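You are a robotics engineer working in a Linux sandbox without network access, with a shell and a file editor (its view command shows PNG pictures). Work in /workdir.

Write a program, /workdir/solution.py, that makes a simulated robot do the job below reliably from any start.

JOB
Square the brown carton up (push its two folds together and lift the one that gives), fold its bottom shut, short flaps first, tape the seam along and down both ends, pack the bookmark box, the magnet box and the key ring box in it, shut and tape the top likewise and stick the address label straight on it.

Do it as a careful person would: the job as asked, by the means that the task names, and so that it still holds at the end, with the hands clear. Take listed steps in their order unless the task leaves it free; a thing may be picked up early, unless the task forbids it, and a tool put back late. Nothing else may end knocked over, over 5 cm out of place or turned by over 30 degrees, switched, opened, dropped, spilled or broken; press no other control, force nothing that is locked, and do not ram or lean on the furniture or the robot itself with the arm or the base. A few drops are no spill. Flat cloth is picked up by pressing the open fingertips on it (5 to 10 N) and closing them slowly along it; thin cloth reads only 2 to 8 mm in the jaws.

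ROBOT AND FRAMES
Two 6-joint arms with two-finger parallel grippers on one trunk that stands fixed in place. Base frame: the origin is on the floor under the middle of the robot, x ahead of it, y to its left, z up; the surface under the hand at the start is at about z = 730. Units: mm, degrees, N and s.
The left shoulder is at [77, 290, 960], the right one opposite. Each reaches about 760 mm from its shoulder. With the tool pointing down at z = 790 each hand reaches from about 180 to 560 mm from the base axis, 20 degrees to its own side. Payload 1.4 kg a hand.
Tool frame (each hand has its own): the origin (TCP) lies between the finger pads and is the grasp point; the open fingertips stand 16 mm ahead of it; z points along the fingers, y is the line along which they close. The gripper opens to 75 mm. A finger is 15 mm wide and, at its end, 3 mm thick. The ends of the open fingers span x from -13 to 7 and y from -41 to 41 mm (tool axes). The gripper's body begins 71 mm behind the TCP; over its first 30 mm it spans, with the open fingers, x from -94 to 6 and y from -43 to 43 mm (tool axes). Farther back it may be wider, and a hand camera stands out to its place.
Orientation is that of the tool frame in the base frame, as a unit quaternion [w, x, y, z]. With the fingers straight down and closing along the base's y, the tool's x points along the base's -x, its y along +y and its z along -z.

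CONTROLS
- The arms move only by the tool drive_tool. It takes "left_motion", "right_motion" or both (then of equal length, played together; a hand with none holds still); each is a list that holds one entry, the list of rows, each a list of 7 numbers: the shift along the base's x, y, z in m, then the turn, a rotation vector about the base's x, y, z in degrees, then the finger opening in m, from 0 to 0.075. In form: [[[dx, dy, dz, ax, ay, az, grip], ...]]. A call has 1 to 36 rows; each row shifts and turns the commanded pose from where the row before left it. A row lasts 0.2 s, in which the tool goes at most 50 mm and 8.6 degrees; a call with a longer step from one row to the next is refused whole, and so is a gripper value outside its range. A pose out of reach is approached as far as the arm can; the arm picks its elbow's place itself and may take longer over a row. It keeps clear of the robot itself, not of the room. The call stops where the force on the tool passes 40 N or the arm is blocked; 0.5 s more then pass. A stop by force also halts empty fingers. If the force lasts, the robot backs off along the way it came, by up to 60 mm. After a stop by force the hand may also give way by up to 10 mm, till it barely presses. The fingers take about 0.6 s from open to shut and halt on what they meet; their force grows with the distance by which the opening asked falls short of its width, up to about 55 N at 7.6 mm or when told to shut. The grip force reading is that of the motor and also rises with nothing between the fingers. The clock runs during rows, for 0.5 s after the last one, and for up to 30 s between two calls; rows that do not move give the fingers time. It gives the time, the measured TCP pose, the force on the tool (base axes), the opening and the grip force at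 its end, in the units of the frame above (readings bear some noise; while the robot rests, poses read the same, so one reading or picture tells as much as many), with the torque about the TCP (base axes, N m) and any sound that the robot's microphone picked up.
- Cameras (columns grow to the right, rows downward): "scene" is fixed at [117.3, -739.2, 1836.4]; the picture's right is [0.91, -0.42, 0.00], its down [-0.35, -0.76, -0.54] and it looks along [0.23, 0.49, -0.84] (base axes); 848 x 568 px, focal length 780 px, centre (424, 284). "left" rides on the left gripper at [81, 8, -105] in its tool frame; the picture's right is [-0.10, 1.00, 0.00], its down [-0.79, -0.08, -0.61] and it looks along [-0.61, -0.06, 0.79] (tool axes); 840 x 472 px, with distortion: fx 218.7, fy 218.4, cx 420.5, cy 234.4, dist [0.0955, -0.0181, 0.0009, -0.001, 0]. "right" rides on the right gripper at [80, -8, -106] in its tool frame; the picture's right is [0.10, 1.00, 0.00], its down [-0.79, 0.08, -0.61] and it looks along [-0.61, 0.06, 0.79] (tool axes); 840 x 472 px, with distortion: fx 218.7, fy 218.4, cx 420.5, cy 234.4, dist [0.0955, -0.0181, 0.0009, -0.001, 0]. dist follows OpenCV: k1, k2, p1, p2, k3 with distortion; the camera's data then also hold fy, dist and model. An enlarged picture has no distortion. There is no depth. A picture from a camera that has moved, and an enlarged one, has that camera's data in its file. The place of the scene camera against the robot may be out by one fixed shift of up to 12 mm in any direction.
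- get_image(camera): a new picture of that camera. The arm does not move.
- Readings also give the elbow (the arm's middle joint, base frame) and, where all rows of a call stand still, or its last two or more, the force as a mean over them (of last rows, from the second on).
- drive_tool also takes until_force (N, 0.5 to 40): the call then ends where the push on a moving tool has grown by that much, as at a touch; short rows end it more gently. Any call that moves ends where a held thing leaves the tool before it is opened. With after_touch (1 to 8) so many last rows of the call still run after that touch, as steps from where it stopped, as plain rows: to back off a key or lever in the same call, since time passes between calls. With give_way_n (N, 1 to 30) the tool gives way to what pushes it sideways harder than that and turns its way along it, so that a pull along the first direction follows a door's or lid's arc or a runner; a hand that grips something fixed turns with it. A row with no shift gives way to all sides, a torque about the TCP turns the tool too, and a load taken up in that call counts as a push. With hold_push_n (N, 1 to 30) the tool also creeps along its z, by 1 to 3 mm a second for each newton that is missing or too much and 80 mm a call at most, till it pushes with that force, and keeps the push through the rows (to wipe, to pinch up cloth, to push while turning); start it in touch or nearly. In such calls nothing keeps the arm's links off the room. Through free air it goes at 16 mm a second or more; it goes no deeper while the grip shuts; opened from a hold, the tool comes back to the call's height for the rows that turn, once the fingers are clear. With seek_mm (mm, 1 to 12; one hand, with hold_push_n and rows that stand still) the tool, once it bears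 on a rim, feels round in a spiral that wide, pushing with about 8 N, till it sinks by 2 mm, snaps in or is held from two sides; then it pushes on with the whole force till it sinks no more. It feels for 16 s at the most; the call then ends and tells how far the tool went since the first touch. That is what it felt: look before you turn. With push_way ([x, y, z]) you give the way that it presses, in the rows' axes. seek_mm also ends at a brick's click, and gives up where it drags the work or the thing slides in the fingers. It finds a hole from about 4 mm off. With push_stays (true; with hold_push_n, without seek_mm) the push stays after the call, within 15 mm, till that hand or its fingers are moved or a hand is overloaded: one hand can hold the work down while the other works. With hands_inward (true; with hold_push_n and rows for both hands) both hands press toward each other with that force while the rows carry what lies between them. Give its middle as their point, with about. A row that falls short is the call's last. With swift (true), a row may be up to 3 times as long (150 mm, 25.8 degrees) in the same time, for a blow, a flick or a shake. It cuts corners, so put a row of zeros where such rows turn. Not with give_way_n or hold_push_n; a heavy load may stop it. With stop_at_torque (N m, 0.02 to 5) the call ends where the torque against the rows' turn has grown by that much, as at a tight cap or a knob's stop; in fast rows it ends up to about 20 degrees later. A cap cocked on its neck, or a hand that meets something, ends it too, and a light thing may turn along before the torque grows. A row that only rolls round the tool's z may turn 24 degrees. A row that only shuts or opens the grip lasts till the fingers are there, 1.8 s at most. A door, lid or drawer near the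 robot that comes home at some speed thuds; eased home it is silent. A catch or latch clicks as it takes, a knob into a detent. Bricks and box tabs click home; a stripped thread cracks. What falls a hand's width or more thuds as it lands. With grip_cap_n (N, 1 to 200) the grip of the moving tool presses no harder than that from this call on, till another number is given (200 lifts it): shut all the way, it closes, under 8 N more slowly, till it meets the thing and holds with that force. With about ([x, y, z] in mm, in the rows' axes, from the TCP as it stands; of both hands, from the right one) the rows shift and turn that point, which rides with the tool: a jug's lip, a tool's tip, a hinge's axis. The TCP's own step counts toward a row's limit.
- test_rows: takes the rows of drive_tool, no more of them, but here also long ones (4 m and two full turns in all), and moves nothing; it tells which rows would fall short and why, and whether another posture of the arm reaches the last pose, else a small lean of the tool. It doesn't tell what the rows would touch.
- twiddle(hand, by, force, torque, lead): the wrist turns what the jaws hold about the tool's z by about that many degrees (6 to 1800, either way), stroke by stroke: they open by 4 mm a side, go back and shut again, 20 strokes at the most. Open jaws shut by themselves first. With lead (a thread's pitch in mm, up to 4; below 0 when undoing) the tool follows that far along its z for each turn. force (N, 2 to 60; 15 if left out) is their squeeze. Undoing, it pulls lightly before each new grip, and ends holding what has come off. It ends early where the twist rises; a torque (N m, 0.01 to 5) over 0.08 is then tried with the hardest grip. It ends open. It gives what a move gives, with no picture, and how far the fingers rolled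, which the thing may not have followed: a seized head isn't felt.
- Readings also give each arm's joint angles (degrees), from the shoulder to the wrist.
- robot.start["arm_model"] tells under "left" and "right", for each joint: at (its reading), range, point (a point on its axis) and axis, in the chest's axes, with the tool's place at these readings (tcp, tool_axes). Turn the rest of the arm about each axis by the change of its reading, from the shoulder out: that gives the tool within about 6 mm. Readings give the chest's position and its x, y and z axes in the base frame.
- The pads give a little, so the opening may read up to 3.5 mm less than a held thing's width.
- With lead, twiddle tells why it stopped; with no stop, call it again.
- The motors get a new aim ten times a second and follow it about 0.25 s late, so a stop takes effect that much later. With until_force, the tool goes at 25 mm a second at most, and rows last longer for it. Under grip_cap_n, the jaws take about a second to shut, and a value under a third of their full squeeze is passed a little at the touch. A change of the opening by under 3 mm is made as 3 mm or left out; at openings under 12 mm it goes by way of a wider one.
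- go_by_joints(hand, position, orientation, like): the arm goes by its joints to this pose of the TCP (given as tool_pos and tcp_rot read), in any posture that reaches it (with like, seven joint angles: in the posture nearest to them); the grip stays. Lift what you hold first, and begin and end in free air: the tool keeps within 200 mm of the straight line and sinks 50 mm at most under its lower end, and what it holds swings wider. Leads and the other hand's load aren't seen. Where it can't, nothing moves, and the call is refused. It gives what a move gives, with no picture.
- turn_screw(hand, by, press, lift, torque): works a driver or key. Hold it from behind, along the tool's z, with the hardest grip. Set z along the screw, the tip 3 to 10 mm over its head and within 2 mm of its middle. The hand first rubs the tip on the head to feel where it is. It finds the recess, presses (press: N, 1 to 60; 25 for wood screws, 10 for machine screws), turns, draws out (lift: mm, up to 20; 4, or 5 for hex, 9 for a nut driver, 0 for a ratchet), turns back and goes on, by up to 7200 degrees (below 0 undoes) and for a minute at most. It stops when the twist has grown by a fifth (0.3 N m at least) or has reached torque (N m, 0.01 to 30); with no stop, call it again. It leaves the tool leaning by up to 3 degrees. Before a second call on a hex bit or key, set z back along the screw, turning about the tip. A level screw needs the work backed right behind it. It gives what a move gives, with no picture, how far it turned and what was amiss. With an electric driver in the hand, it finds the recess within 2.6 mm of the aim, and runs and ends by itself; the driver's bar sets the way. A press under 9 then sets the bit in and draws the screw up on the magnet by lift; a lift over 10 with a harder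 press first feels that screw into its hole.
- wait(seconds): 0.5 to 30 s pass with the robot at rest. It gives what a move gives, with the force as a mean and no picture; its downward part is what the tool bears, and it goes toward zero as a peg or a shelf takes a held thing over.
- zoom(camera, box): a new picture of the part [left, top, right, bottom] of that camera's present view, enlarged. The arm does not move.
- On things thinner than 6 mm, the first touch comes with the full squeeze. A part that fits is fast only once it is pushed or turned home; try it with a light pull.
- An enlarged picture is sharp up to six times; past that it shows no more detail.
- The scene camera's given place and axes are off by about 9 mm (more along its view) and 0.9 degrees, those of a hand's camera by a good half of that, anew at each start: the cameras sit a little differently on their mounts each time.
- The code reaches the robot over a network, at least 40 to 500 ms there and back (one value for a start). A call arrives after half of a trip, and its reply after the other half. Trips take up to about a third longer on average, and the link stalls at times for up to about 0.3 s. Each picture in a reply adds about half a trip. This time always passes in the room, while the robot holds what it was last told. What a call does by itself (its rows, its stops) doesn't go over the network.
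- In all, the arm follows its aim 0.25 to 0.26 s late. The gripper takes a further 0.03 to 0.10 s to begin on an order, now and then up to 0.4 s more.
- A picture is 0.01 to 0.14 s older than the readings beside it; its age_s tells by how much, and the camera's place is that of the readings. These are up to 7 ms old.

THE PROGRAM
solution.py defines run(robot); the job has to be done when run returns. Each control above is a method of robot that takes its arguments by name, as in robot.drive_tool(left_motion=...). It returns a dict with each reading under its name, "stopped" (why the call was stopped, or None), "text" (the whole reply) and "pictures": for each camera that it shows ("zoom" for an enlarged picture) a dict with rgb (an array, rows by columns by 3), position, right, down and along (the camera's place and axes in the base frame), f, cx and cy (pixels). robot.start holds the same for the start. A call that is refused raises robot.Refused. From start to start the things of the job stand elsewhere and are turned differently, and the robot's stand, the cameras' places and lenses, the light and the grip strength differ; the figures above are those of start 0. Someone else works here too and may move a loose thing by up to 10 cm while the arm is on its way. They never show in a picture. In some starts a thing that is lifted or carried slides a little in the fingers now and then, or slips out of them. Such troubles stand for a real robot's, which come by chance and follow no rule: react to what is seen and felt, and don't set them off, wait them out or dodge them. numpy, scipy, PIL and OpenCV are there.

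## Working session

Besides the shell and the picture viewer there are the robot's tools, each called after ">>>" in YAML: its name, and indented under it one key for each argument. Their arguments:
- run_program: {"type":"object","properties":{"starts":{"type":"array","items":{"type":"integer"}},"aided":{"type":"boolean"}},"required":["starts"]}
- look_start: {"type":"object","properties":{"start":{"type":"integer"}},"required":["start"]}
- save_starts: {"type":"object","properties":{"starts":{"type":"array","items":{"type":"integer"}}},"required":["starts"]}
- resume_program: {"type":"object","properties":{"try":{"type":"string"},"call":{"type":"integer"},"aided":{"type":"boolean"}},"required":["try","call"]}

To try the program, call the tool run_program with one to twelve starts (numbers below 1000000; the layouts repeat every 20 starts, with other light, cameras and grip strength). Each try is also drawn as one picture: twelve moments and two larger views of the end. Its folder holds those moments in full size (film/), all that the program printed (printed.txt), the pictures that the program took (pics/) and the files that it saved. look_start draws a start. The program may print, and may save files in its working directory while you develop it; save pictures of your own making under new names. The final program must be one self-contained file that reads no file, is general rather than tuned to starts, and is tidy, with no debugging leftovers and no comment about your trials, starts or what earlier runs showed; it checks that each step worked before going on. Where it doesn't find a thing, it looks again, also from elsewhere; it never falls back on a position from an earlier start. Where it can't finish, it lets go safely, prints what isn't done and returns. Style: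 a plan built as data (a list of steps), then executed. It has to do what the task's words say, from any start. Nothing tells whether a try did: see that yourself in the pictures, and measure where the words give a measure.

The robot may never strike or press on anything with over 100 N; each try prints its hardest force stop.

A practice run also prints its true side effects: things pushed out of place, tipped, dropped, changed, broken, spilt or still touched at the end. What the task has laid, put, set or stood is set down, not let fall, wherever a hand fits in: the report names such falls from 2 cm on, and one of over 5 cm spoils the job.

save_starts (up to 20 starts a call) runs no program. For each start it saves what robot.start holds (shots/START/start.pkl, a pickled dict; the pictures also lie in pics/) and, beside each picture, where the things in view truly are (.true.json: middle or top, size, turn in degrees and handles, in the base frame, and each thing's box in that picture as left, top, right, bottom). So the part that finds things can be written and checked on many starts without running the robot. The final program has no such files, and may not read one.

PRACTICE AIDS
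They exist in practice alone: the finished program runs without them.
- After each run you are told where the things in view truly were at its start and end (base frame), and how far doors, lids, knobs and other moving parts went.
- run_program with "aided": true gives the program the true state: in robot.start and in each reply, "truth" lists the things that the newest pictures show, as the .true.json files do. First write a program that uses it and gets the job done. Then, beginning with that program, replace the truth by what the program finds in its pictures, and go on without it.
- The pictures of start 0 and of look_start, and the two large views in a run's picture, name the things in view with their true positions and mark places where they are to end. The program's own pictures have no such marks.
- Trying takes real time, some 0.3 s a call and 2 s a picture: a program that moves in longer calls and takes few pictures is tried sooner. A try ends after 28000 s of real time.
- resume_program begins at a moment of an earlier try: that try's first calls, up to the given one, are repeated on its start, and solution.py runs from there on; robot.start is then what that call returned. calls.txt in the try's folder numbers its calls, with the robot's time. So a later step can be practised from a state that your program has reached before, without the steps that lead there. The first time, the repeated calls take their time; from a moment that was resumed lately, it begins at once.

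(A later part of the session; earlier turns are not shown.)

View /workdir/w/a.png

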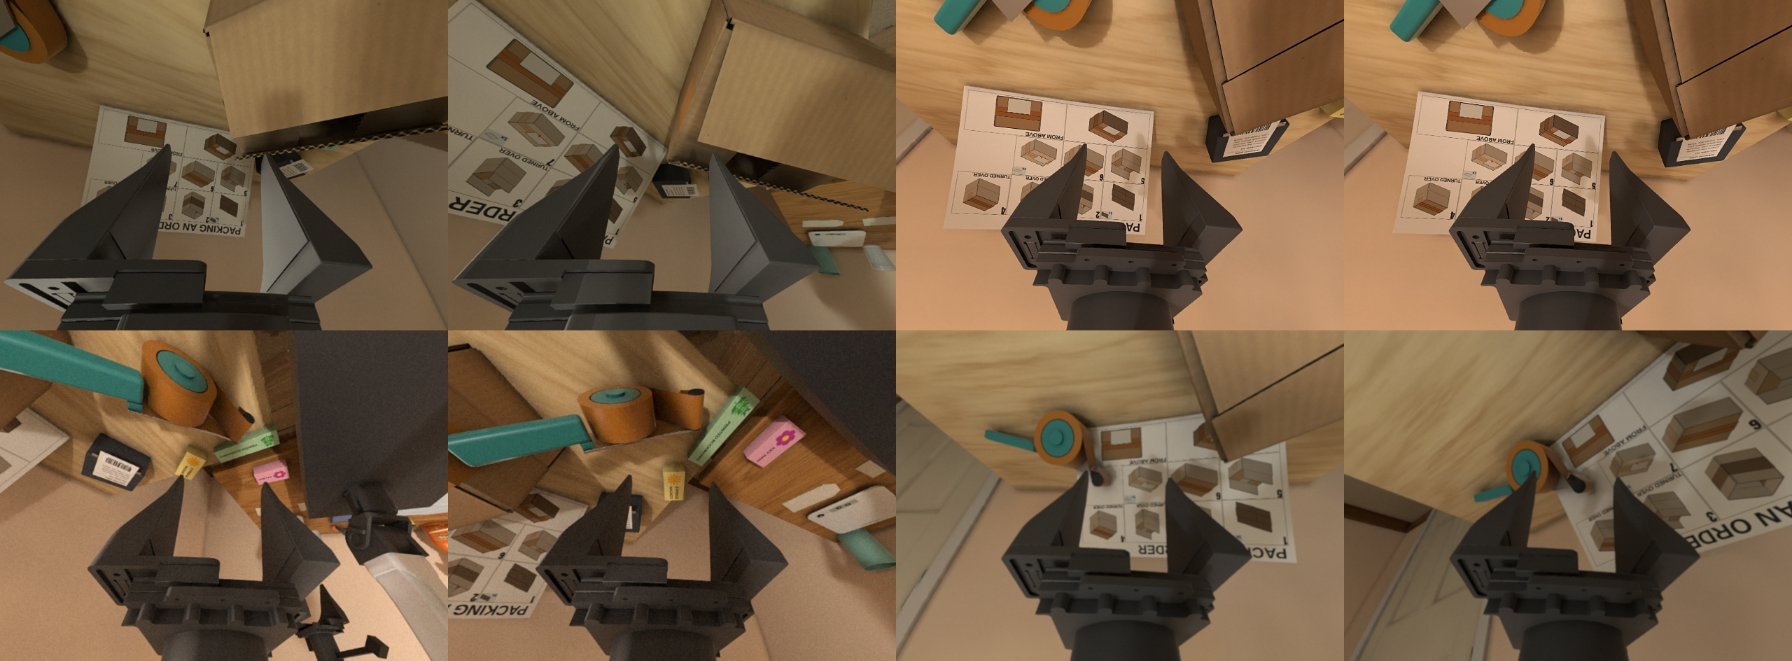

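```bash
cd /workdir/dev && python3 - <<'E'
import sys; sys.path.insert(0,'/workdir/dev')
from off import *
P=builtins.print
job=upgrade(obj('099_start15','state08')); g=Gun(vec(757,-346,759),rz(100)); job.things[GUN]=g
P('space',job.space(g,GUN))
for along in (-45,-66):
  for tilt in (5,14,20,26):
    for lean in (-68,-74):
        a=gun_aim(g,GunGrasp(along,tilt,0,lean)); q,m=job.rig[RIGHT].solve(a); P(along,tilt,lean,q,round(m,1),[round(float(job.rig.ease([{RIGHT:s,'at':g}],[GUN])),1) for s in (a,a.back(8),*way_out(a))])
job=upgrade(obj('099_start7','state02')); P(job.things['table'].centre)
for x,y,yaw in ((400,-560,35),(400,-580,35),(400,-600,35),(440,-580,35),(360,-580,35)):
    g=Gun(vec(x,y,759),rz(yaw)); P(x,y,job.space(g,GUN,overhang=70),GUN_EDGE+25-g.outline[:,1].max(),[gun_ease(job,g,k,-999) for k in (GUN_GRASPS[0],WORKING_GRASP)])
P(job.things[GUN].centre)
# plate outline from the scene picture
import json
d=rundir('099_start2'); im=cv2.imread(sorted(glob.glob(d+'/film/*.png'))[-1])[...,::-1]; P(im.shape); c=json.load(open(glob.glob(d+'/pics/000_scene.json')[0])); P(c)
E
grep -A400 INJECT ../runs/099_start1/log.txt | grep -B14 -A8 "no free way" | sed 's/:[0-9]*\//\//; s/ w88//' | cut -c1-190
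```

```text
space -23.412042386751473
-45 5 -68 [ -8.6  80.7  57.3 -23.9  67.8 -97.5] 19.9 [-19.4, -19.0, 10.6, 33.0]
-45 5 -74 [ -8.8  82.9  59.  -34.1  67.  -95.6] 21.8 [-21.0, -21.2, 4.4, 27.6]
-45 14 -68 [-11.3  82.4  52.7 -18.8  56.5 -99.5] 17.9 [-15.4, -6.8, 11.3, 44.8]
-45 14 -74 [-11.5  84.4  54.9 -29.9  55.5 -97.2] 20.3 [-16.2, -8.8, 3.7, 39.6]
-45 20 -68 [ -13.    84.8   47.   -13.6   49.1 -101.3] 16.2 [-7.8, 1.3, 10.3, 41.9]
-45 20 -74 [-13.2  86.4  49.9 -25.4  48.  -98.5] 18.9 [-9.9, -1.4, 3.0, 48.4]
-45 26 -68 [ -14.5   88.9   37.7   -5.8   42.  -103.6] 13.8 [-5.2, 1.3, 9.0, 32.5]
-45 26 -74 [ -14.7   89.7   42.1  -18.9   40.6 -100.4] 17.0 [-7.8, -1.4, 2.1, 44.1]
-66 5 -68 [-10.7  82.7  52.9 -21.1  66.  -98.4] 19.0 [-9.3, -1.6, 10.6, 41.2]
-66 5 -74 [-10.9  84.7  54.8 -31.5  65.  -96.3] 21.1 [-11.8, -4.3, 4.4, 36.6]
-66 14 -68 [ -13.3   84.9   47.   -15.    54.8 -100.6] 16.9 [-9.2, -1.9, 11.3, 45.5]
-66 14 -74 [-13.5  86.7  49.6 -26.4  53.6 -98. ] 19.4 [-11.7, -4.6, 3.7, 52.0]
-66 20 -68 [ -14.9   88.2   39.5   -8.6   47.5 -102.5] 14.9 [-8.9, -2.0, 10.3, 37.8]
-66 20 -74 [-15.1  89.3  43.2 -21.   46.2 -99.5] 17.9 [-11.4, -4.7, 3.0, 48.3]
-66 26 -68 [ -16.3   95.5   23.3    3.    40.4 -105.1] 5.3 [-8.5, -2.0, 9.0, 27.4]
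-66 26 -74 [ -16.6   94.2   32.1  -12.6   38.9 -101.5] 14.1 [-11.0, -4.7, 2.1, 40.0]
[248.4 356.1 730. ]
400 -560 74.5131166741694 -18.493389220785332 [np.float64(12.042281817682055), np.float64(19.134305147867106)]
400 -580 54.51327904938171 1.5066107792146681 [np.float64(12.042281817681793), np.float64(9.047540371343707)]
400 -600 34.51344142459379 21.506610779214725 [np.float64(1.6772873469076899), np.float64(2.302647027093407)]
440 -580 54.674461953223044 1.5066107792146681 [np.float64(12.042281817682003), np.float64(11.624060428212836)]
360 -580 54.35209614554037 1.5066107792146681 [np.float64(12.042281817681934), np.float64(6.447774895654)]
[ 430.6 -501.   759. ]
(400, 640, 3)
{'position': [238.8, -819.5, 1452.6], 'right': [0.9206, -0.3906, 0.0], 'down': [-0.2611, -0.6153, -0.7438], 'along': [0.2905, 0.6848, -0.6684], 'f': 780.3, 'cx': 424.0, 'cy': 284.0, 'age_s': 0.028}
PRINT INJECT 28 ['move', 'roll', 'lay_tape']
#359 _inj/m R[251,111,1011] F[0,0,0] g50  >> heard: snap
#360 _inj/m R[250,118,1010] F[0,-1,0] g27 c[374,-128,861] b:90,90,90,90 t:0,0,0,0
PRINT Trying to tape the bottom: stopped (injected): the held thing left the tool.
#361 free_hands:3276 
#362 _inj/m L[374,24,989] F[0,0,-1] g25 
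PRINT Trying to tape the bottom: no free way for the right hand.
#363 free_hands:3276 
#364 _inj/m L[371,68,1068] F[-2,1,-1] g25 
#365 _inj/t R[370,-233,1277] F[-1,-1,-6] g22 c[376,-208,861] b:90,90,90,90 t:0,0,0,0
#366 _inj/t R[357,-650,807] F[-2,2,-2] g22 c[296,-201,861] b:90,90,90,90 t:0,0,0,1
#367 _inj/m R[364,-651,765] F[-2,3,-1] g22 
#368 _inj/m R[360,-650,756] F[0,-2,-1] g22 
#369 _inj/m R[361,-651,752] F[-2,2,-2] g22 
#370 _inj/g R[355,-655,741] F[0,2,1] g60 
```

```bash
cd /workdir/dev && W=260 ./T 098_start23 19 | grep -B8 -A22 "PRINT Trying"; python3 - <<'E'
import sys; sys.path.insert(0,'/workdir/dev')
from off import *
import json
ims=[]
for r,c,yaw in (('099_start2',vec(507,-393,757),127),('099_start0',vec(568,-526,757),131)):
    d=rundir(r); im=cv2.imread(sorted(glob.glob(d+'/film/*.png'))[-1])[...,::-1]; cam=json.load(open(glob.glob(d+'/pics/000_scene.json')[0])); s=400/568
    g=Gun(c,rz(yaw)@rx(180),False)
    X,Y=np.meshgrid(np.arange(-180,180,.4),np.arange(100,-100,-.4)); Pw=np.stack([X,Y,0*X-29],-1)@g.rotation.T+g.centre-cam['position']
    u=(Pw@cam['right'])/(Pw@cam['along'])*cam['f']*s+320; v=(Pw@cam['down'])/(Pw@cam['along'])*cam['f']*s+200
    o=cv2.remap(im,u.astype('f4'),v.astype('f4'),cv2.INTER_CUBIC)
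    for x in range(-150,151,50): cv2.line(o,(int((x+180)/.4),0),(int((x+180)/.4),499),(255,255,255),1); cv2.putText(o,str(x),(int((x+180)/.4),12),0,.4,(255,255,255))
    for y in range(-50,51,50): cv2.line(o,(0,int((100-y)/.4)),(899,int((100-y)/.4)),(255,255,255),1)
    for p,rad in ((GUN_HUB,37),(GUN_HUB,53),(GUN_ROLLER,11.5)): cv2.circle(o,(int((p[0]+180)/.4),int((100-p[1])/.4)),int(rad/.4),(255,0,0),1)
    ims.append(o)
save(tile(ims,2))
E
```

```text
#749 roll/m R[-4,-96,13] F[2,-1,2] g22  >> heard: rip
#750 roll/m R[-1,-61,15] F[1,-1,1] g22  >> heard: rip
#751 roll/m R[1,-21,17] F[0,0,1] g22  >> heard: rip
#752 roll/m R[0,15,17] F[1,0,3] g22  >> heard: rip
#753 lay_tape/m L[377,-80,838] F[0,0,-1] g40 
#754 lay_tape/m L[374,-78,845] F[0,0,0] g40  >> left hand out of reach, approached as far as the arm can: row 1 (row 1: the arm would meet the other arm; short by 5.0 mm and 0.0 degrees)
#755 roll/m R[1,16,18] F[1,0,3] g22  >> right hand out of reach, approached as far as the arm can: row 1 (row 1: the arm would meet the other arm; short by 7.0 mm and 1.0 degrees)
#756 roll/m R[1,16,18] F[0,0,3] g22  >> right hand out of reach, approached as far as the arm can: row 1 (row 1: the arm would meet the other arm; short by 32.0 mm and 7.0 degrees)
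PRINT Trying to tape the top: right hand out of reach, approached as far as the arm can: row 1 (row 1: the arm would meet the other arm.
#757 free_hands:3219 
#758 back_off/m L[353,-49,933] F[1,0,-1] g40 
#759 put_back/t R[363,-636,904] F[0,1,-4] g22  >> heard: snap
#760 put_back/t R[320,-652,798] F[0,2,-4] g22 
#761 set_down/m R[320,-652,753] F[-1,1,-4] g22 
#762 set_down/m R[322,-649,745] F[0,1,-4] g22 
#763 set_down/m R[324,-648,745] F[0,0,0] g22 
#764 set_down/g R[322,-646,738] F[0,2,1] g60 
#765 set_down/m R[323,-647,810] F[1,-1,-1] g60 
  see carton p144 m0.93/1280 [415,-136,783] y42 err[-1,-3,1]~1 sh93 fl[90,90,90,90] 
  see carton p146 m0.85/1872 [416,-135,783] y42 err[-1,-1,1]~0 sh92 fl[90,90,90,90] 
#776 hold_flaps/t L[439,314,981] F[1,0,1] g40 
#777 hold_flaps/t L[374,-79,914] F[-1,1,0] g40 
#778 hold_flaps/m L[375,-79,856] F[0,0,1] g40 
#781 hold_flaps/m L[371,-77,832] F[-4,5,24] g40 d[-19,20,-25] 
  see tape p147 m0.81/1170 [338,-616,759] y39 err[-3,-4,0] 0.6 
  see tape p148 m0.84/1035 [337,-618,759] y38 err[-4,-6,0] 0.2 
#786 pick_gun/m R[323,-650,791] F[0,1,0] g60 
#789 pick_gun/m R[324,-650,745] F[0,0,1] g60 
#790 pick_gun/g R[324,-649,744] F[-1,1,-1] g22 
#791 tape/m R[327,-651,834] F[1,-1,-4] g22 
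#792 tape/t R[575,-287,1040] F[1,0,-4] g22 
```

View /workdir/w/a.png

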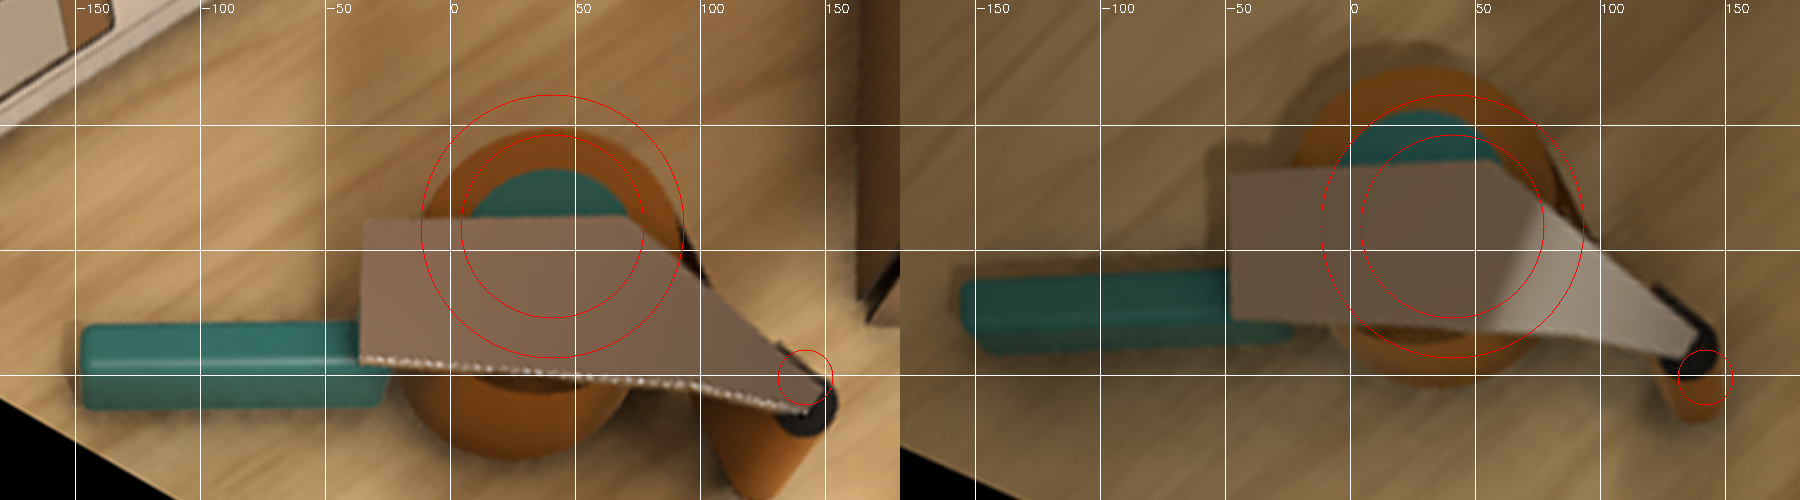

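```bash
cd /workdir/dev && grep -n "def near_press" -A8 ../fin/i_fold.py; python3 - <<'E'
import sys; sys.path.insert(0,'/workdir/dev')
from off import *
P=builtins.print
def pair(job,a,b,held):
    B=[]
    for h,aim,c in ((LEFT,a,None),(RIGHT,b,held)):
        arm=job.rig[h]; arm.cargo=c; q,_=arm.solve(aim); B.append(balls(h,chain(h,q-arm.model.error(q)+arm.give(q,aim)),aim.grip)); arm.cargo=None
    D=cdist(B[0][:,:3],B[1][:,:3])-B[0][:,3:]-B[1][:,3]; i,j=np.unravel_index(D.argmin(),D.shape); return f'{D.min():.0f}({i-TOOL_BALLS},{j-TOOL_BALLS})'
for r in ('098_start23','098_start24','098_start26','098_start29','098_start28','097_start25','097_start20'):
  for st in ('state08','state19'):
    job=upgrade(obj(r,st)); c=job.carton; g=job.things[GUN]; held=g.seen_from(gun_aim(g,WORKING_GRASP)); L=job.rig[LEFT].aim
    P(r,st,c.centre[:2].round(),round(c.yaw),*[pair(job,a,roller_aim(held,c,s),held) for s in (FIRST_HALF[-1],Stop(0,11.5,10,TOP,7),Stop(15,11.5,18,TOP,7)) for a in (L,L.up(0),L.up(30),L.up(30).moved(c.rotation@(70,20,15)))])
E
```

```text
127:def near_press(carton, angle, lift, force=0.0):
128-    """The left hand with one fingertip on the near flap; when that is flat, the other is on the far flap."""
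129-    c, s = cos_sin(angle)
130-    aim = tip_at(carton.on_flap("near", angle, 66, -72, lift) + 22 * carton.rotation[:, 0], carton.rotation @ leaning(-90, 40), 40.0)
131-    return aim.pushing(carton.rotation @ (force * c, 0, -force * s))
132-
133-
134-def long_moments(carton):
135-    peak = far_peak(carton)
098_start23 state08 [414. -65.] 46 38(1,-6) 30(1,-12) 18(1,-18) 57(-21,-78) 49(1,-6) 40(1,-15) 29(1,-18) 70(-21,-78) 9(1,-65) -0(1,-63) -11(1,-57) 33(-21,-78)
098_start23 state19 [ 416. -134.] 41 34(1,-65) 25(1,-59) 15(1,-18) 50(-21,-78) 46(1,-6) 35(1,-15) 24(1,-18) 63(-21,-78) 6(1,-65) -7(1,-63) -17(1,-57) 29(-21,-78)
098_start24 state08 [419. -98.] 46 45(1,-12) 36(1,-15) 26(1,-18) 66(-21,-75) 56(1,-12) 48(1,-15) 39(1,-18) 80(-21,-75) 20(1,-12) 9(1,-15) -5(1,-18) 40(-21,-75)
098_start24 state19 [ 407. -136.] 41 39(1,-12) 28(1,-15) 17(1,-18) 56(-21,-75) 50(1,-12) 39(1,-15) 29(1,-18) 70(-21,-75) 16(1,-12) 3(1,-15) -11(1,-18) 30(-21,-78)
098_start26 state08 [ 401. -120.] 41 49(1,-65) 44(1,-12) 33(1,-18) 62(-21,-78) 61(1,-6) 54(1,-15) 44(1,-18) 76(-21,-78) 20(1,-65) 11(1,-63) 4(1,-57) 38(-21,-78)
098_start26 state19 [ 399. -138.] 42 42(1,-65) 34(1,-63) 27(-21,-67) 55(-21,-78) 56(1,-65) 48(1,-63) 38(-21,-67) 67(-21,-78) 13(1,-69) 2(1,-63) -4(1,-57) 33(-21,-78)
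098_start29 state08 [ 404. -140.] 42 53(1,-64) 44(1,-63) 32(1,-18) 68(-21,-78) 65(1,-12) 54(1,-15) 42(1,-18) 81(-21,-78) 23(1,-64) 11(1,-63) 2(1,-57) 45(-21,-78)
098_start29 state19 [ 398. -135.] 41 49(1,-64) 37(1,-63) 29(1,-57) 63(-21,-78) 63(1,-64) 51(1,-15) 38(1,-18) 76(-21,-78) 20(1,-68) 6(1,-63) -3(1,-57) 41(-21,-78)
098_start28 state08 [416. -95.] 47 46(1,-70) 41(1,-68) 35(1,-63) 66(-21,-80) 60(1,-70) 55(1,-64) 49(1,-63) 78(-21,-80) 19(1,-73) 10(1,-68) 3(1,-63) 46(-21,-80)
098_start28 state19 [ 420. -101.] 47 43(1,-70) 35(1,-65) 28(1,-63) 61(-21,-80) 57(1,-70) 49(1,-64) 43(1,-63) 73(-21,-80) 15(1,-70) 4(1,-68) -4(1,-63) 42(-21,-80)
097_start25 state08 [ 384. -136.] 37 45(1,-65) 40(1,-15) 30(1,-18) 60(-21,-78) 57(1,-6) 50(1,-15) 40(1,-18) 73(-21,-78) 17(1,-65) 8(1,-63) -0(1,-57) 36(-21,-78)
097_start25 state19 [ 391. -158.] 38 47(1,-65) 39(1,-58) 29(1,-18) 59(-21,-78) 58(1,-6) 49(1,-15) 39(1,-18) 73(-21,-78) 18(1,-65) 7(1,-63) -1(1,-57) 36(-21,-78)
097_start20 state08 [418. -96.] 46 39(1,-12) 32(1,-15) 22(1,-18) 55(-21,-75) 50(1,-12) 44(1,-15) 34(1,-18) 70(-21,-75) 15(1,-12) 5(1,-15) -9(1,-18) 28(-21,-75)
097_start20 state19 [ 431. -102.] 51 41(1,-12) 32(1,-15) 22(1,-18) 55(-21,-75) 53(1,-12) 44(1,-15) 35(1,-18) 69(-21,-75) 17(1,-59) 6(1,-15) -7(1,-18) 29(-21,-75)
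```

```bash
cd /workdir/dev && grep -n "GUN_EDGE\|bring_in_reach" ../fin/*.py | cut -c1-220; sed -n '/^def survey/,$p' ../fin/f_job.py; grep -n "^def circle\|^def rectangle\|^def cuboid\|^def loop\|^def polygon" -A5 ../fin/d_things.py; grep -n "^def worth" -A4 ../fin/e_find.py
```

```text
../fin/g_clear.py:6:GUN_EDGE = -520  # the tape gun waits to the right of this y
../fin/g_clear.py:254:    least = min(job.space(gun, GUN, overhang=70), GUN_EDGE + 25 - gun.outline[:, 1].max()) if gun.face_up else -100
../fin/i_fold.py:50:    bring_in_reach(job, target, lambda carton: [over_shorts(carton), short_pinch(carton)])
../fin/i_fold.py:83:    bring_in_reach(job, folding_place(job), short_moments)
../fin/i_fold.py:166:    bring_in_reach(job, place, lambda carton: [{LEFT: long_pinch(carton, "far", carton.flap("far")).back(back)} for back in (0, 70)])
../fin/k_turn.py:55:def bring_in_reach(job, target, moments):
def survey(job):
    """Calibrates the arms on the table and the leaflet, and finds all things of the job."""
    rig, views, overview = job.rig, [], []
    job.park(*HANDS)
    for hand in HANDS:
        for joints in CALIBRATION_JOINTS[hand]:
            rig.travel({hand: Aim(*forward(hand, vec(*joints)), 75.0)})
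            views.append(View(rig, hand))
        overview += look_round(job, SURVEYS[0], hand)
    views += overview
    leaflet, match, _ = find_leaflet(views[::2], calibrate(rig, views))
    if match < GOOD_MATCH:
        raise Trouble("the leaflet can't be made out")
    job.things["leaflet"], job.tints = replace(leaflet, centre=at_height(leaflet.centre, TABLE_Z)), table_tints(views)
    level(job, views, ["leaflet"])
    names = missing = [FEEDER, *BOXES, GUN, CARTON]
    for sights in (*SURVEYS[1:], None):
        missing = [name for name in missing if not job.accept(name, job.search(name, overview))]
        if missing and sights is None:
            raise Trouble(f"the {' and the '.join(missing)} can't be found")
        if missing:
            overview += [view for hand in HANDS for view in look_round(job, sights, hand)]
    level(job, views, ["leaflet", *names])
    plate = locate(Plate(vec(0, 0, 0), np.eye(3)), views, [], {"x": 21}, ["z"])
    reframe(job, views, np.eye(3), vec(-plate.thing.centre[0] * (plate.match > GOOD_MATCH), 0, 0))
    table = find_table(views, job.screens("table"))
    if table.match < GOOD_MATCH:
        raise Trouble("the table's edges can't be made out")
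    job.things["table"] = table.thing
    del job.things["unknown"]
5:def loop(*corners):
6-    return list(zip(corners, corners[1:] + corners[:1]))
7-
8-
9:def rectangle(x, y, half_x, half_y, z):
10-    return loop(*(vec(x + i * half_x, y + j * half_y, z) for i, j in ((1, 1), (1, -1), (-1, -1), (-1, 1))))
11-
12-
13:def circle(x, y, radius, z, parts=16):
14-    return loop(*(vec(x, y, z) + radius * rz(360 * k / parts)[:, 0] for k in range(parts)))
15-
16-
17:def cuboid(x, y, half_x, half_y, low, high):
18-    foot, top = rectangle(x, y, half_x, half_y, low), rectangle(x, y, half_x, half_y, high)
19-    return top + foot + [(a[0], b[0]) for a, b in zip(foot, top)]
20-
21-
22-@dataclass(frozen=True)
119:def worth(fit):
120-    return (fit.match - 0.3) * fit.seen
121-
122-
123-def locate(thing, views, others, spans, free=()):
```

```bash
cd /workdir/dev && grep -B3 -A3 "force" ../runs/099_start5/log.txt | sed 's/:[0-9]*\//\//; s/ w88//' | cut -c1-220 | head -20; python3 - <<'E'
from ed import sub
sub('b','''            shortfalls = np.array(re.findall(r"short by ([0-9.]+) mm and ([0-9.]+) degrees", reply["text"]), float)
            slight = not reply["stopped"] and len(shortfalls) and (shortfalls <= SLIGHT).all()
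            for hand, line in lines.items():
                self.book(self[hand], line, tracks[hand][batch[-1][0]], stop if not slight or f"{hand} hand" in stop else None)
                self[hand].aim = tracks[hand][batch[-1][0]] if slight else self[hand].aim
            if stop and not slight:
''','''            shorts = np.array(re.findall(r"\\(row (\\d+):.*?short by ([0-9.]+) mm and ([0-9.]+) degrees", reply["text"]), float)
            slight = not reply["stopped"] and len(shorts) and (shorts[:, 1:] <= SLIGHT).all()
            played = int(shorts[0, 0]) if slight else len(batch)
            reached = batch[played - 1][0]
            for hand, line in lines.items():
                self.book(self[hand], line[:played + 1], tracks[hand][reached], stop if not slight or f"{hand} hand" in stop else None)
                self[hand].aim = tracks[hand][reached] if slight else self[hand].aim
            if slight:
                return self.send({hand: track[reached + 1:] for hand, track in tracks.items()}, **options) if reached + 1 < count else None
            if stop:
''')
sub('j','(-20, 13), (15, 10))]','(-25, 14), (2, 10))]')
sub('j','((40, 20), (62, 30), (84, 40), (100, 48))','((30, 17), (58, 28), (82, 39), (100, 48))')
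sub('j','''    clear = rig[LEFT].aim.up(30)
''','''    clear = rig[LEFT].aim.moved(carton.rotation @ (6, 4, 25))
''')
sub('j','(70, 20, 15))}','(64, 16, 20))}')
sub('d','''        side = 1 if self.face_up else -1
        return (circle(*GUN_HUB[:2], 37, 25 * side) + circle(*GUN_HUB[:2], 53, 24 * side)
                + cuboid(-88.5, -17, 64, 10, -17, 17) + circle(*GUN_ROLLER[:2], 11.5, 25 * side, 6))''','''        if self.face_up:
            return (circle(*GUN_HUB[:2], 37, 25) + circle(*GUN_HUB[:2], 53, 24)
                    + cuboid(-88.5, -17, 64, 10, -17, 17) + circle(*GUN_ROLLER[:2], 11.5, 25, 6))
        rims = circle(*GUN_HUB[:2], 37, -25) + circle(*GUN_HUB[:2], 53, -24)
        return (loop(*(vec(x, y, -27) for x, y in GUN_PLATE)) + [(a, b) for a, b in rims if a[1] + b[1] > 60]
                + cuboid(-94, -17, 58, 10, -10, 24))''')
sub('d','''GUN_BALLS = ''','''GUN_PLATE = ((-36, 24), (70, 27), (151, -43), (143, -52), (96, -41), (-36, -34))  # on the side that usually lies below
GUN_BALLS = ''')
sub('d','''block((118, -36, 0), rz(-35), (44, 16, 29))]''','''block((118, -36, 0), rz(-35), (44, 16, 29)),
                       spanning((-36, -34, -29), (0, 24, -27))]''')
sub('e','''    cover, place, yaw = spot(views, tints, TABLE_Z + 50, coloured(TEAL)''','''    shapes += [] if face_up else [(loop(*(vec(x, -y, 0) for x, y in GUN_PLATE)), -0.5)]
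    cover, place, yaw = spot(views, tints, TABLE_Z + (50 if face_up else 42), coloured(TEAL)''')
sub('e','''return locate(gun, views, others, {"x": 14, "y": 14, "yaw": 12}) if cover''','''return locate(gun, views, others, {"x": 21, "y": 21, "yaw": 12}) if cover''')
sub('f','''        views = []
        if not self.busy(OTHER[hand]):
            self.park(OTHER[hand])
        for turn, out, height, doubt in ((0, 170, 300, 0.14), (-50, 200, 280, 0.08), (50, 200, 280, 0.04), (0, 60, 350, 0)):
            target = self.things[name].centre
            away = rz(turn) @ unit(at_height(SHOULDER[hand] - target, 0))
            views.append(self.view_from(hand, target + out * away + height * UP, target))
''','''        if not self.busy(OTHER[hand]):
            self.park(OTHER[hand])
        views, centre = [], self.things[name].centre
        away = unit(at_height(SHOULDER[hand] - centre, 0))
        sights = [(centre + out * rz(turn) @ away + height * UP, centre - short * away)
                  for turn, out, height, short in ((0, 170, 300, 0), (-50, 200, 280, 0), (50, 200, 280, 50), (0, 100, 350, 80))]
        for (eye, target), doubt in itertools.zip_longest((*sights, *SURVEYS[0][hand]), (0.14, 0.08, 0.04), fillvalue=0):
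            views.append(self.view_from(hand, vec(*eye), vec(*target)))
''')
sub('f','''        near = None if last is None else last.centre
        if name in BOXES:
            floors = [TABLE_Z] if last is None else [TABLE_Z, TABLE_Z + 30][:1 + int(self.things["table"].overhang([near]) > -100)]''','''        near = None if last is None or len(views) > 4 else last.centre
        if name in BOXES:
            floors = [TABLE_Z] + [TABLE_Z + 30] * int(last is not None and self.things["table"].overhang([last.centre]) > -100)''')
sub('f','"""Looks for a thing in all that the views show, or widely round its last place."""','"""Looks for a thing widely round its last place, or, in many views, everywhere."""')
sub('g','''    grasps = [(grasp, gun_ease(job, gun, grasp, 2)) for grasp in GUN_GRASPS]
    grasps = [(grasp, margin) for grasp, margin in grasps if margin > 2]
''','''    leeway = np.clip(-job.space(gun, GUN, overhang=200), 0, 12)  # where it lies against something, the fingers may touch that too
    grasps = [(grasp, leeway + gun_ease(job, gun, grasp, 2 - leeway)) for grasp in GUN_GRASPS]
    grasps = [(grasp, margin) for grasp, margin in grasps if margin > 2]
''')
sub('g','enough=min(12, max([0] + [margin for _, margin in grasps])))[:3]','enough=min(11, max([0] + [margin for _, margin in grasps])))[:3]')
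sub('g','''    return Aim(gun.at(grasp.along, -17, 0) + 0.13 * abs(grasp.lean) * UP, rotation, 60.0)''','''    return Aim(gun.at(grasp.along, -17, 0), rotation, 60.0).up(0.08 * abs(grasp.lean)).back(0.08 * abs(grasp.lean))''')
sub('g','''    least = min(job.space(gun, GUN, overhang=70), GUN_EDGE + 25 - gun.outline[:, 1].max()) if gun.face_up else -100''','''    least = min(job.space(gun, GUN, overhang=70) / 2, 12 + (GUN_EDGE - gun.outline[:, 1].max()) / 5) if gun.face_up else -100''')
sub('g','"lay the tape gun ready")\n        shift_gun','"lay the tape gun ready", enough=11.5)\n        shift_gun')
sub('g','range(-700, -520, 20), (35','range(-700, -520, 10), (35')
sub('j','''def taping_ease(job, carton, floor):
    held = job.things[GUN].seen_from(gun_aim(job.things[GUN], WORKING_GRASP))
    stops = (BESIDE, SET_ON[1], UP_THE_END[-1], SECOND_HALF[-1], *TEAR_OFF[-2:])
    moments = [{RIGHT: roller_aim(held, carton, stop), "cargo": {RIGHT: held}} for stop in stops]
    moments += [{LEFT: aim} for aim in (near_press(carton, 90, 5), anchor(carton, 0, 37, 1))]
    least = carton_ease(job, long_moments(carton), between(job.carton, carton, 2), floor)
    if least > floor:
        least = min(least, job.rig.ease(moments, [CARTON, GUN], floor))
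    return min(least, best_anchor(job, held, carton, floor)[1]) if least > floor else least
''','''def taping_moments(carton):
    stops = (BESIDE, SET_ON[1], UP_THE_END[-1], SECOND_HALF[-1], *TEAR_OFF[-2:])
    return ([{RIGHT: roller_aim(GUN_IN_HAND, carton, stop), "cargo": {RIGHT: GUN_IN_HAND}} for stop in stops]
            + [{LEFT: aim} for aim in (near_press(carton, 90, 5), anchor(carton, 0, 37, 1))])


def taping_ease(job, carton, floor):
    least = carton_ease(job, long_moments(carton), between(job.carton, carton, 2), floor)
    if least > floor:
        least = min(least, job.rig.ease(taping_moments(carton), [CARTON, GUN], floor))
    return min(least, best_anchor(job, GUN_IN_HAND, carton, floor)[1]) if least > floor else least
''')
sub('j','''Stop = namedtuple(''','''GUN_IN_HAND = Gun(vec(0, 0, 0), np.eye(3)).seen_from(gun_aim(Gun(vec(0, 0, 0), np.eye(3)), WORKING_GRASP))
Stop = namedtuple(''')
sub('j','''        return fold_longs(job)
    job.park(RIGHT)
''','''        return fold_longs(job)
    bring_in_reach(job, taping_place(job), taping_moments)
    job.park(RIGHT)
''')
E
grep -h "out of reach" ../runs/09*/log.txt | sed 's/.*>> //' | sed 's/[0-9.]\+/N/g' | sort | uniq -c | sort -rn | cut -c1-330 | head; python3 - <<'E'
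import sys; sys.path.insert(0,'/workdir/dev')
from off import *
for r in ('099_start0','099_start2','099_start15'):
    job=upgrade(obj(r,'state08')); n=metas(r)[-1]['number']
    for ns in ([n-3],[n-3,n-2,n-1,n]):
        vs=shots(r,ns)
        for up in (True,False):
            f=find_gun(vs,job.tints,job.screens(GUN),up); builtins.print(r,len(ns),up,round(f.match,2),f.seen,f.thing.centre,round(f.thing.yaw))
E
```

```text
#139 _inj/m L[335,-228,768] F[2,-2,0] g0 R[307,-457,768] F[0,0,1] g0 
#140 _inj/s L[335,-229,767] F[0,1,0] g0 R[308,-459,767] F[-1,1,-1] g0 
#141 _inj/s R[308,-458,767] F[-1,0,1] g0 
#142 _inj/f L[334,-228,741] F[-1,3,2] g0 c[324,-348,737] w2 b:0,0,0,0 t:0,0,0,0 >> stopped in row 10 (left hand): the force on the tool changed by as much as was asked
#143 _inj/f R[307,-458,742] F[0,0,1] g0 c[324,-348,736] w2 b:0,0,0,0 t:0,0,0,0 >> stopped in row 8 (right hand): the force on the tool changed by as much as was asked
#144 _inj/m L[346,-110,738] F[0,-4,8] g0 d[-9,26,-12] R[344,-339,742] F[-1,-4,11] g0 d[-4,14,-4] c[347,-241,736] w2 b:0,0,0,0 t:0,0,0,0
#145 _inj/m L[346,-96,738] F[-1,-3,6] g0 d[-8,27,-11] R[347,-326,742] F[0,-4,12] g0 d[-5,13,-4] c[348,-228,736] w2 b:0,0,0,0 t:0,0,0,0
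#146 _inj/m L[346,-96,738] F[-1,-4,6] g0 d[-8,29,-10] R[347,-326,742] F[-1,-4,13] g0 d[-6,14,-3] 
--
#155 _inj/m L[347,-24,747] F[0,0,2] g0 
#156 _inj/s L[347,-23,747] F[0,0,0] g0 
#157 _inj/s L[346,-22,745] F[0,1,1] g0 
#158 _inj/f L[346,-23,733] F[0,0,0] g0  >> stopped in row 6 (left hand): the force on the tool changed by as much as was asked
#159 _inj/m L[346,-35,733] F[0,1,2] g0 c[348,-229,736] w2 b:0,0,0,0 t:0,0,0,0
#160 _inj/m R[347,-421,754] F[0,0,0] g26 
#161 _inj/s R[347,-418,753] F[0,-1,0] g26 
#162 _inj/s R[347,-418,753] F[0,-1,0] g26 
#163 _inj/f R[348,-418,741] F[-2,-4,3] g26  >> stopped in row 6 (right hand): the force on the tool changed by as much as was asked
#164 _inj/m L[345,-35,733] F[0,-1,0] g0 R[348,-417,747] F[0,0,-1] g26 
#165 _inj/s R[347,-418,747] F[0,0,0] g26 
     11 left hand out of reach, approached as far as the arm can: row N (row N: the arm would meet the robot's body; short by N mm and N degrees)
      9 right hand out of reach, approached as far as the arm can: row N (row N: the arm would meet the robot's body; short by N mm and N degrees)
      5 PRINT Trying to square the carton up: left hand out of reach, approached as far as the arm can: row N (row N: the arm would meet the robot's bodyN
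      4 right hand out of reach, approached as far as the arm can: row N (row N: the arm would meet the other arm; short by N mm and N degrees)
      3 right hand out of reach, approached as far as the arm can: row N (row N: the arm would meet the robot's body; short by N mm and N degrees) the right forearm leant on something, up to N N
      3 PRINT Trying to tip it over: right hand out of reach, approached as far as the arm can: row N (row N: the arm would meet the robot's bodyN
      2 PRINT Trying to tape the bottom: right hand out of reach, approached as far as the arm can: row N (row N: the arm would meet the robot's bodyN
      2 PRINT Trying to square the carton up: right hand out of reach, approached as far as the arm can: row N (row N: the arm would meet the robot's bodyN
      2 PRINT Backing off: right hand out of reach, approached as far as the arm can: row N (row N: the arm would meet the robot's bodyN
      1 right hand out of reach, approached as far as the arm can: row N (row N: joint N at its end (N is at the shoulder); short by N mm and N degrees)
099_start0 1 True 0.44 918 [ 613.5 -537.8  759. ] -91
099_start0 1 False 0.37 531 [ 600.8 -560.2  759. ] -39
099_start0 4 True 0.41 2898 [ 621.4 -526.6  759. ] -87
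099_start0 4 False 0.3 2844 [ 625.6 -527.   759. ] -37
099_start2 1 True 0 0 [ 553. -442.  759.] -85
099_start2 1 False 0.7 387 [ 512.2 -400.8  759. ] 127
099_start2 4 True 0.24 1296 [ 518.9 -443.1  759. ] -85
099_start2 4 False 0.41 2025 [ 517.  -398.9  759. ] 127
099_start15 1 True 0.69 1152 [ 762.4 -348.7  759. ] 97
099_start15 1 False 0.58 621 [ 797.6 -517.5  759. ] -78
099_start15 4 True 0.69 4572 [ 753.5 -350.   759. ] 88
099_start15 4 False 0.38 2187 [ 803.4 -509.9  759. ] -84
```

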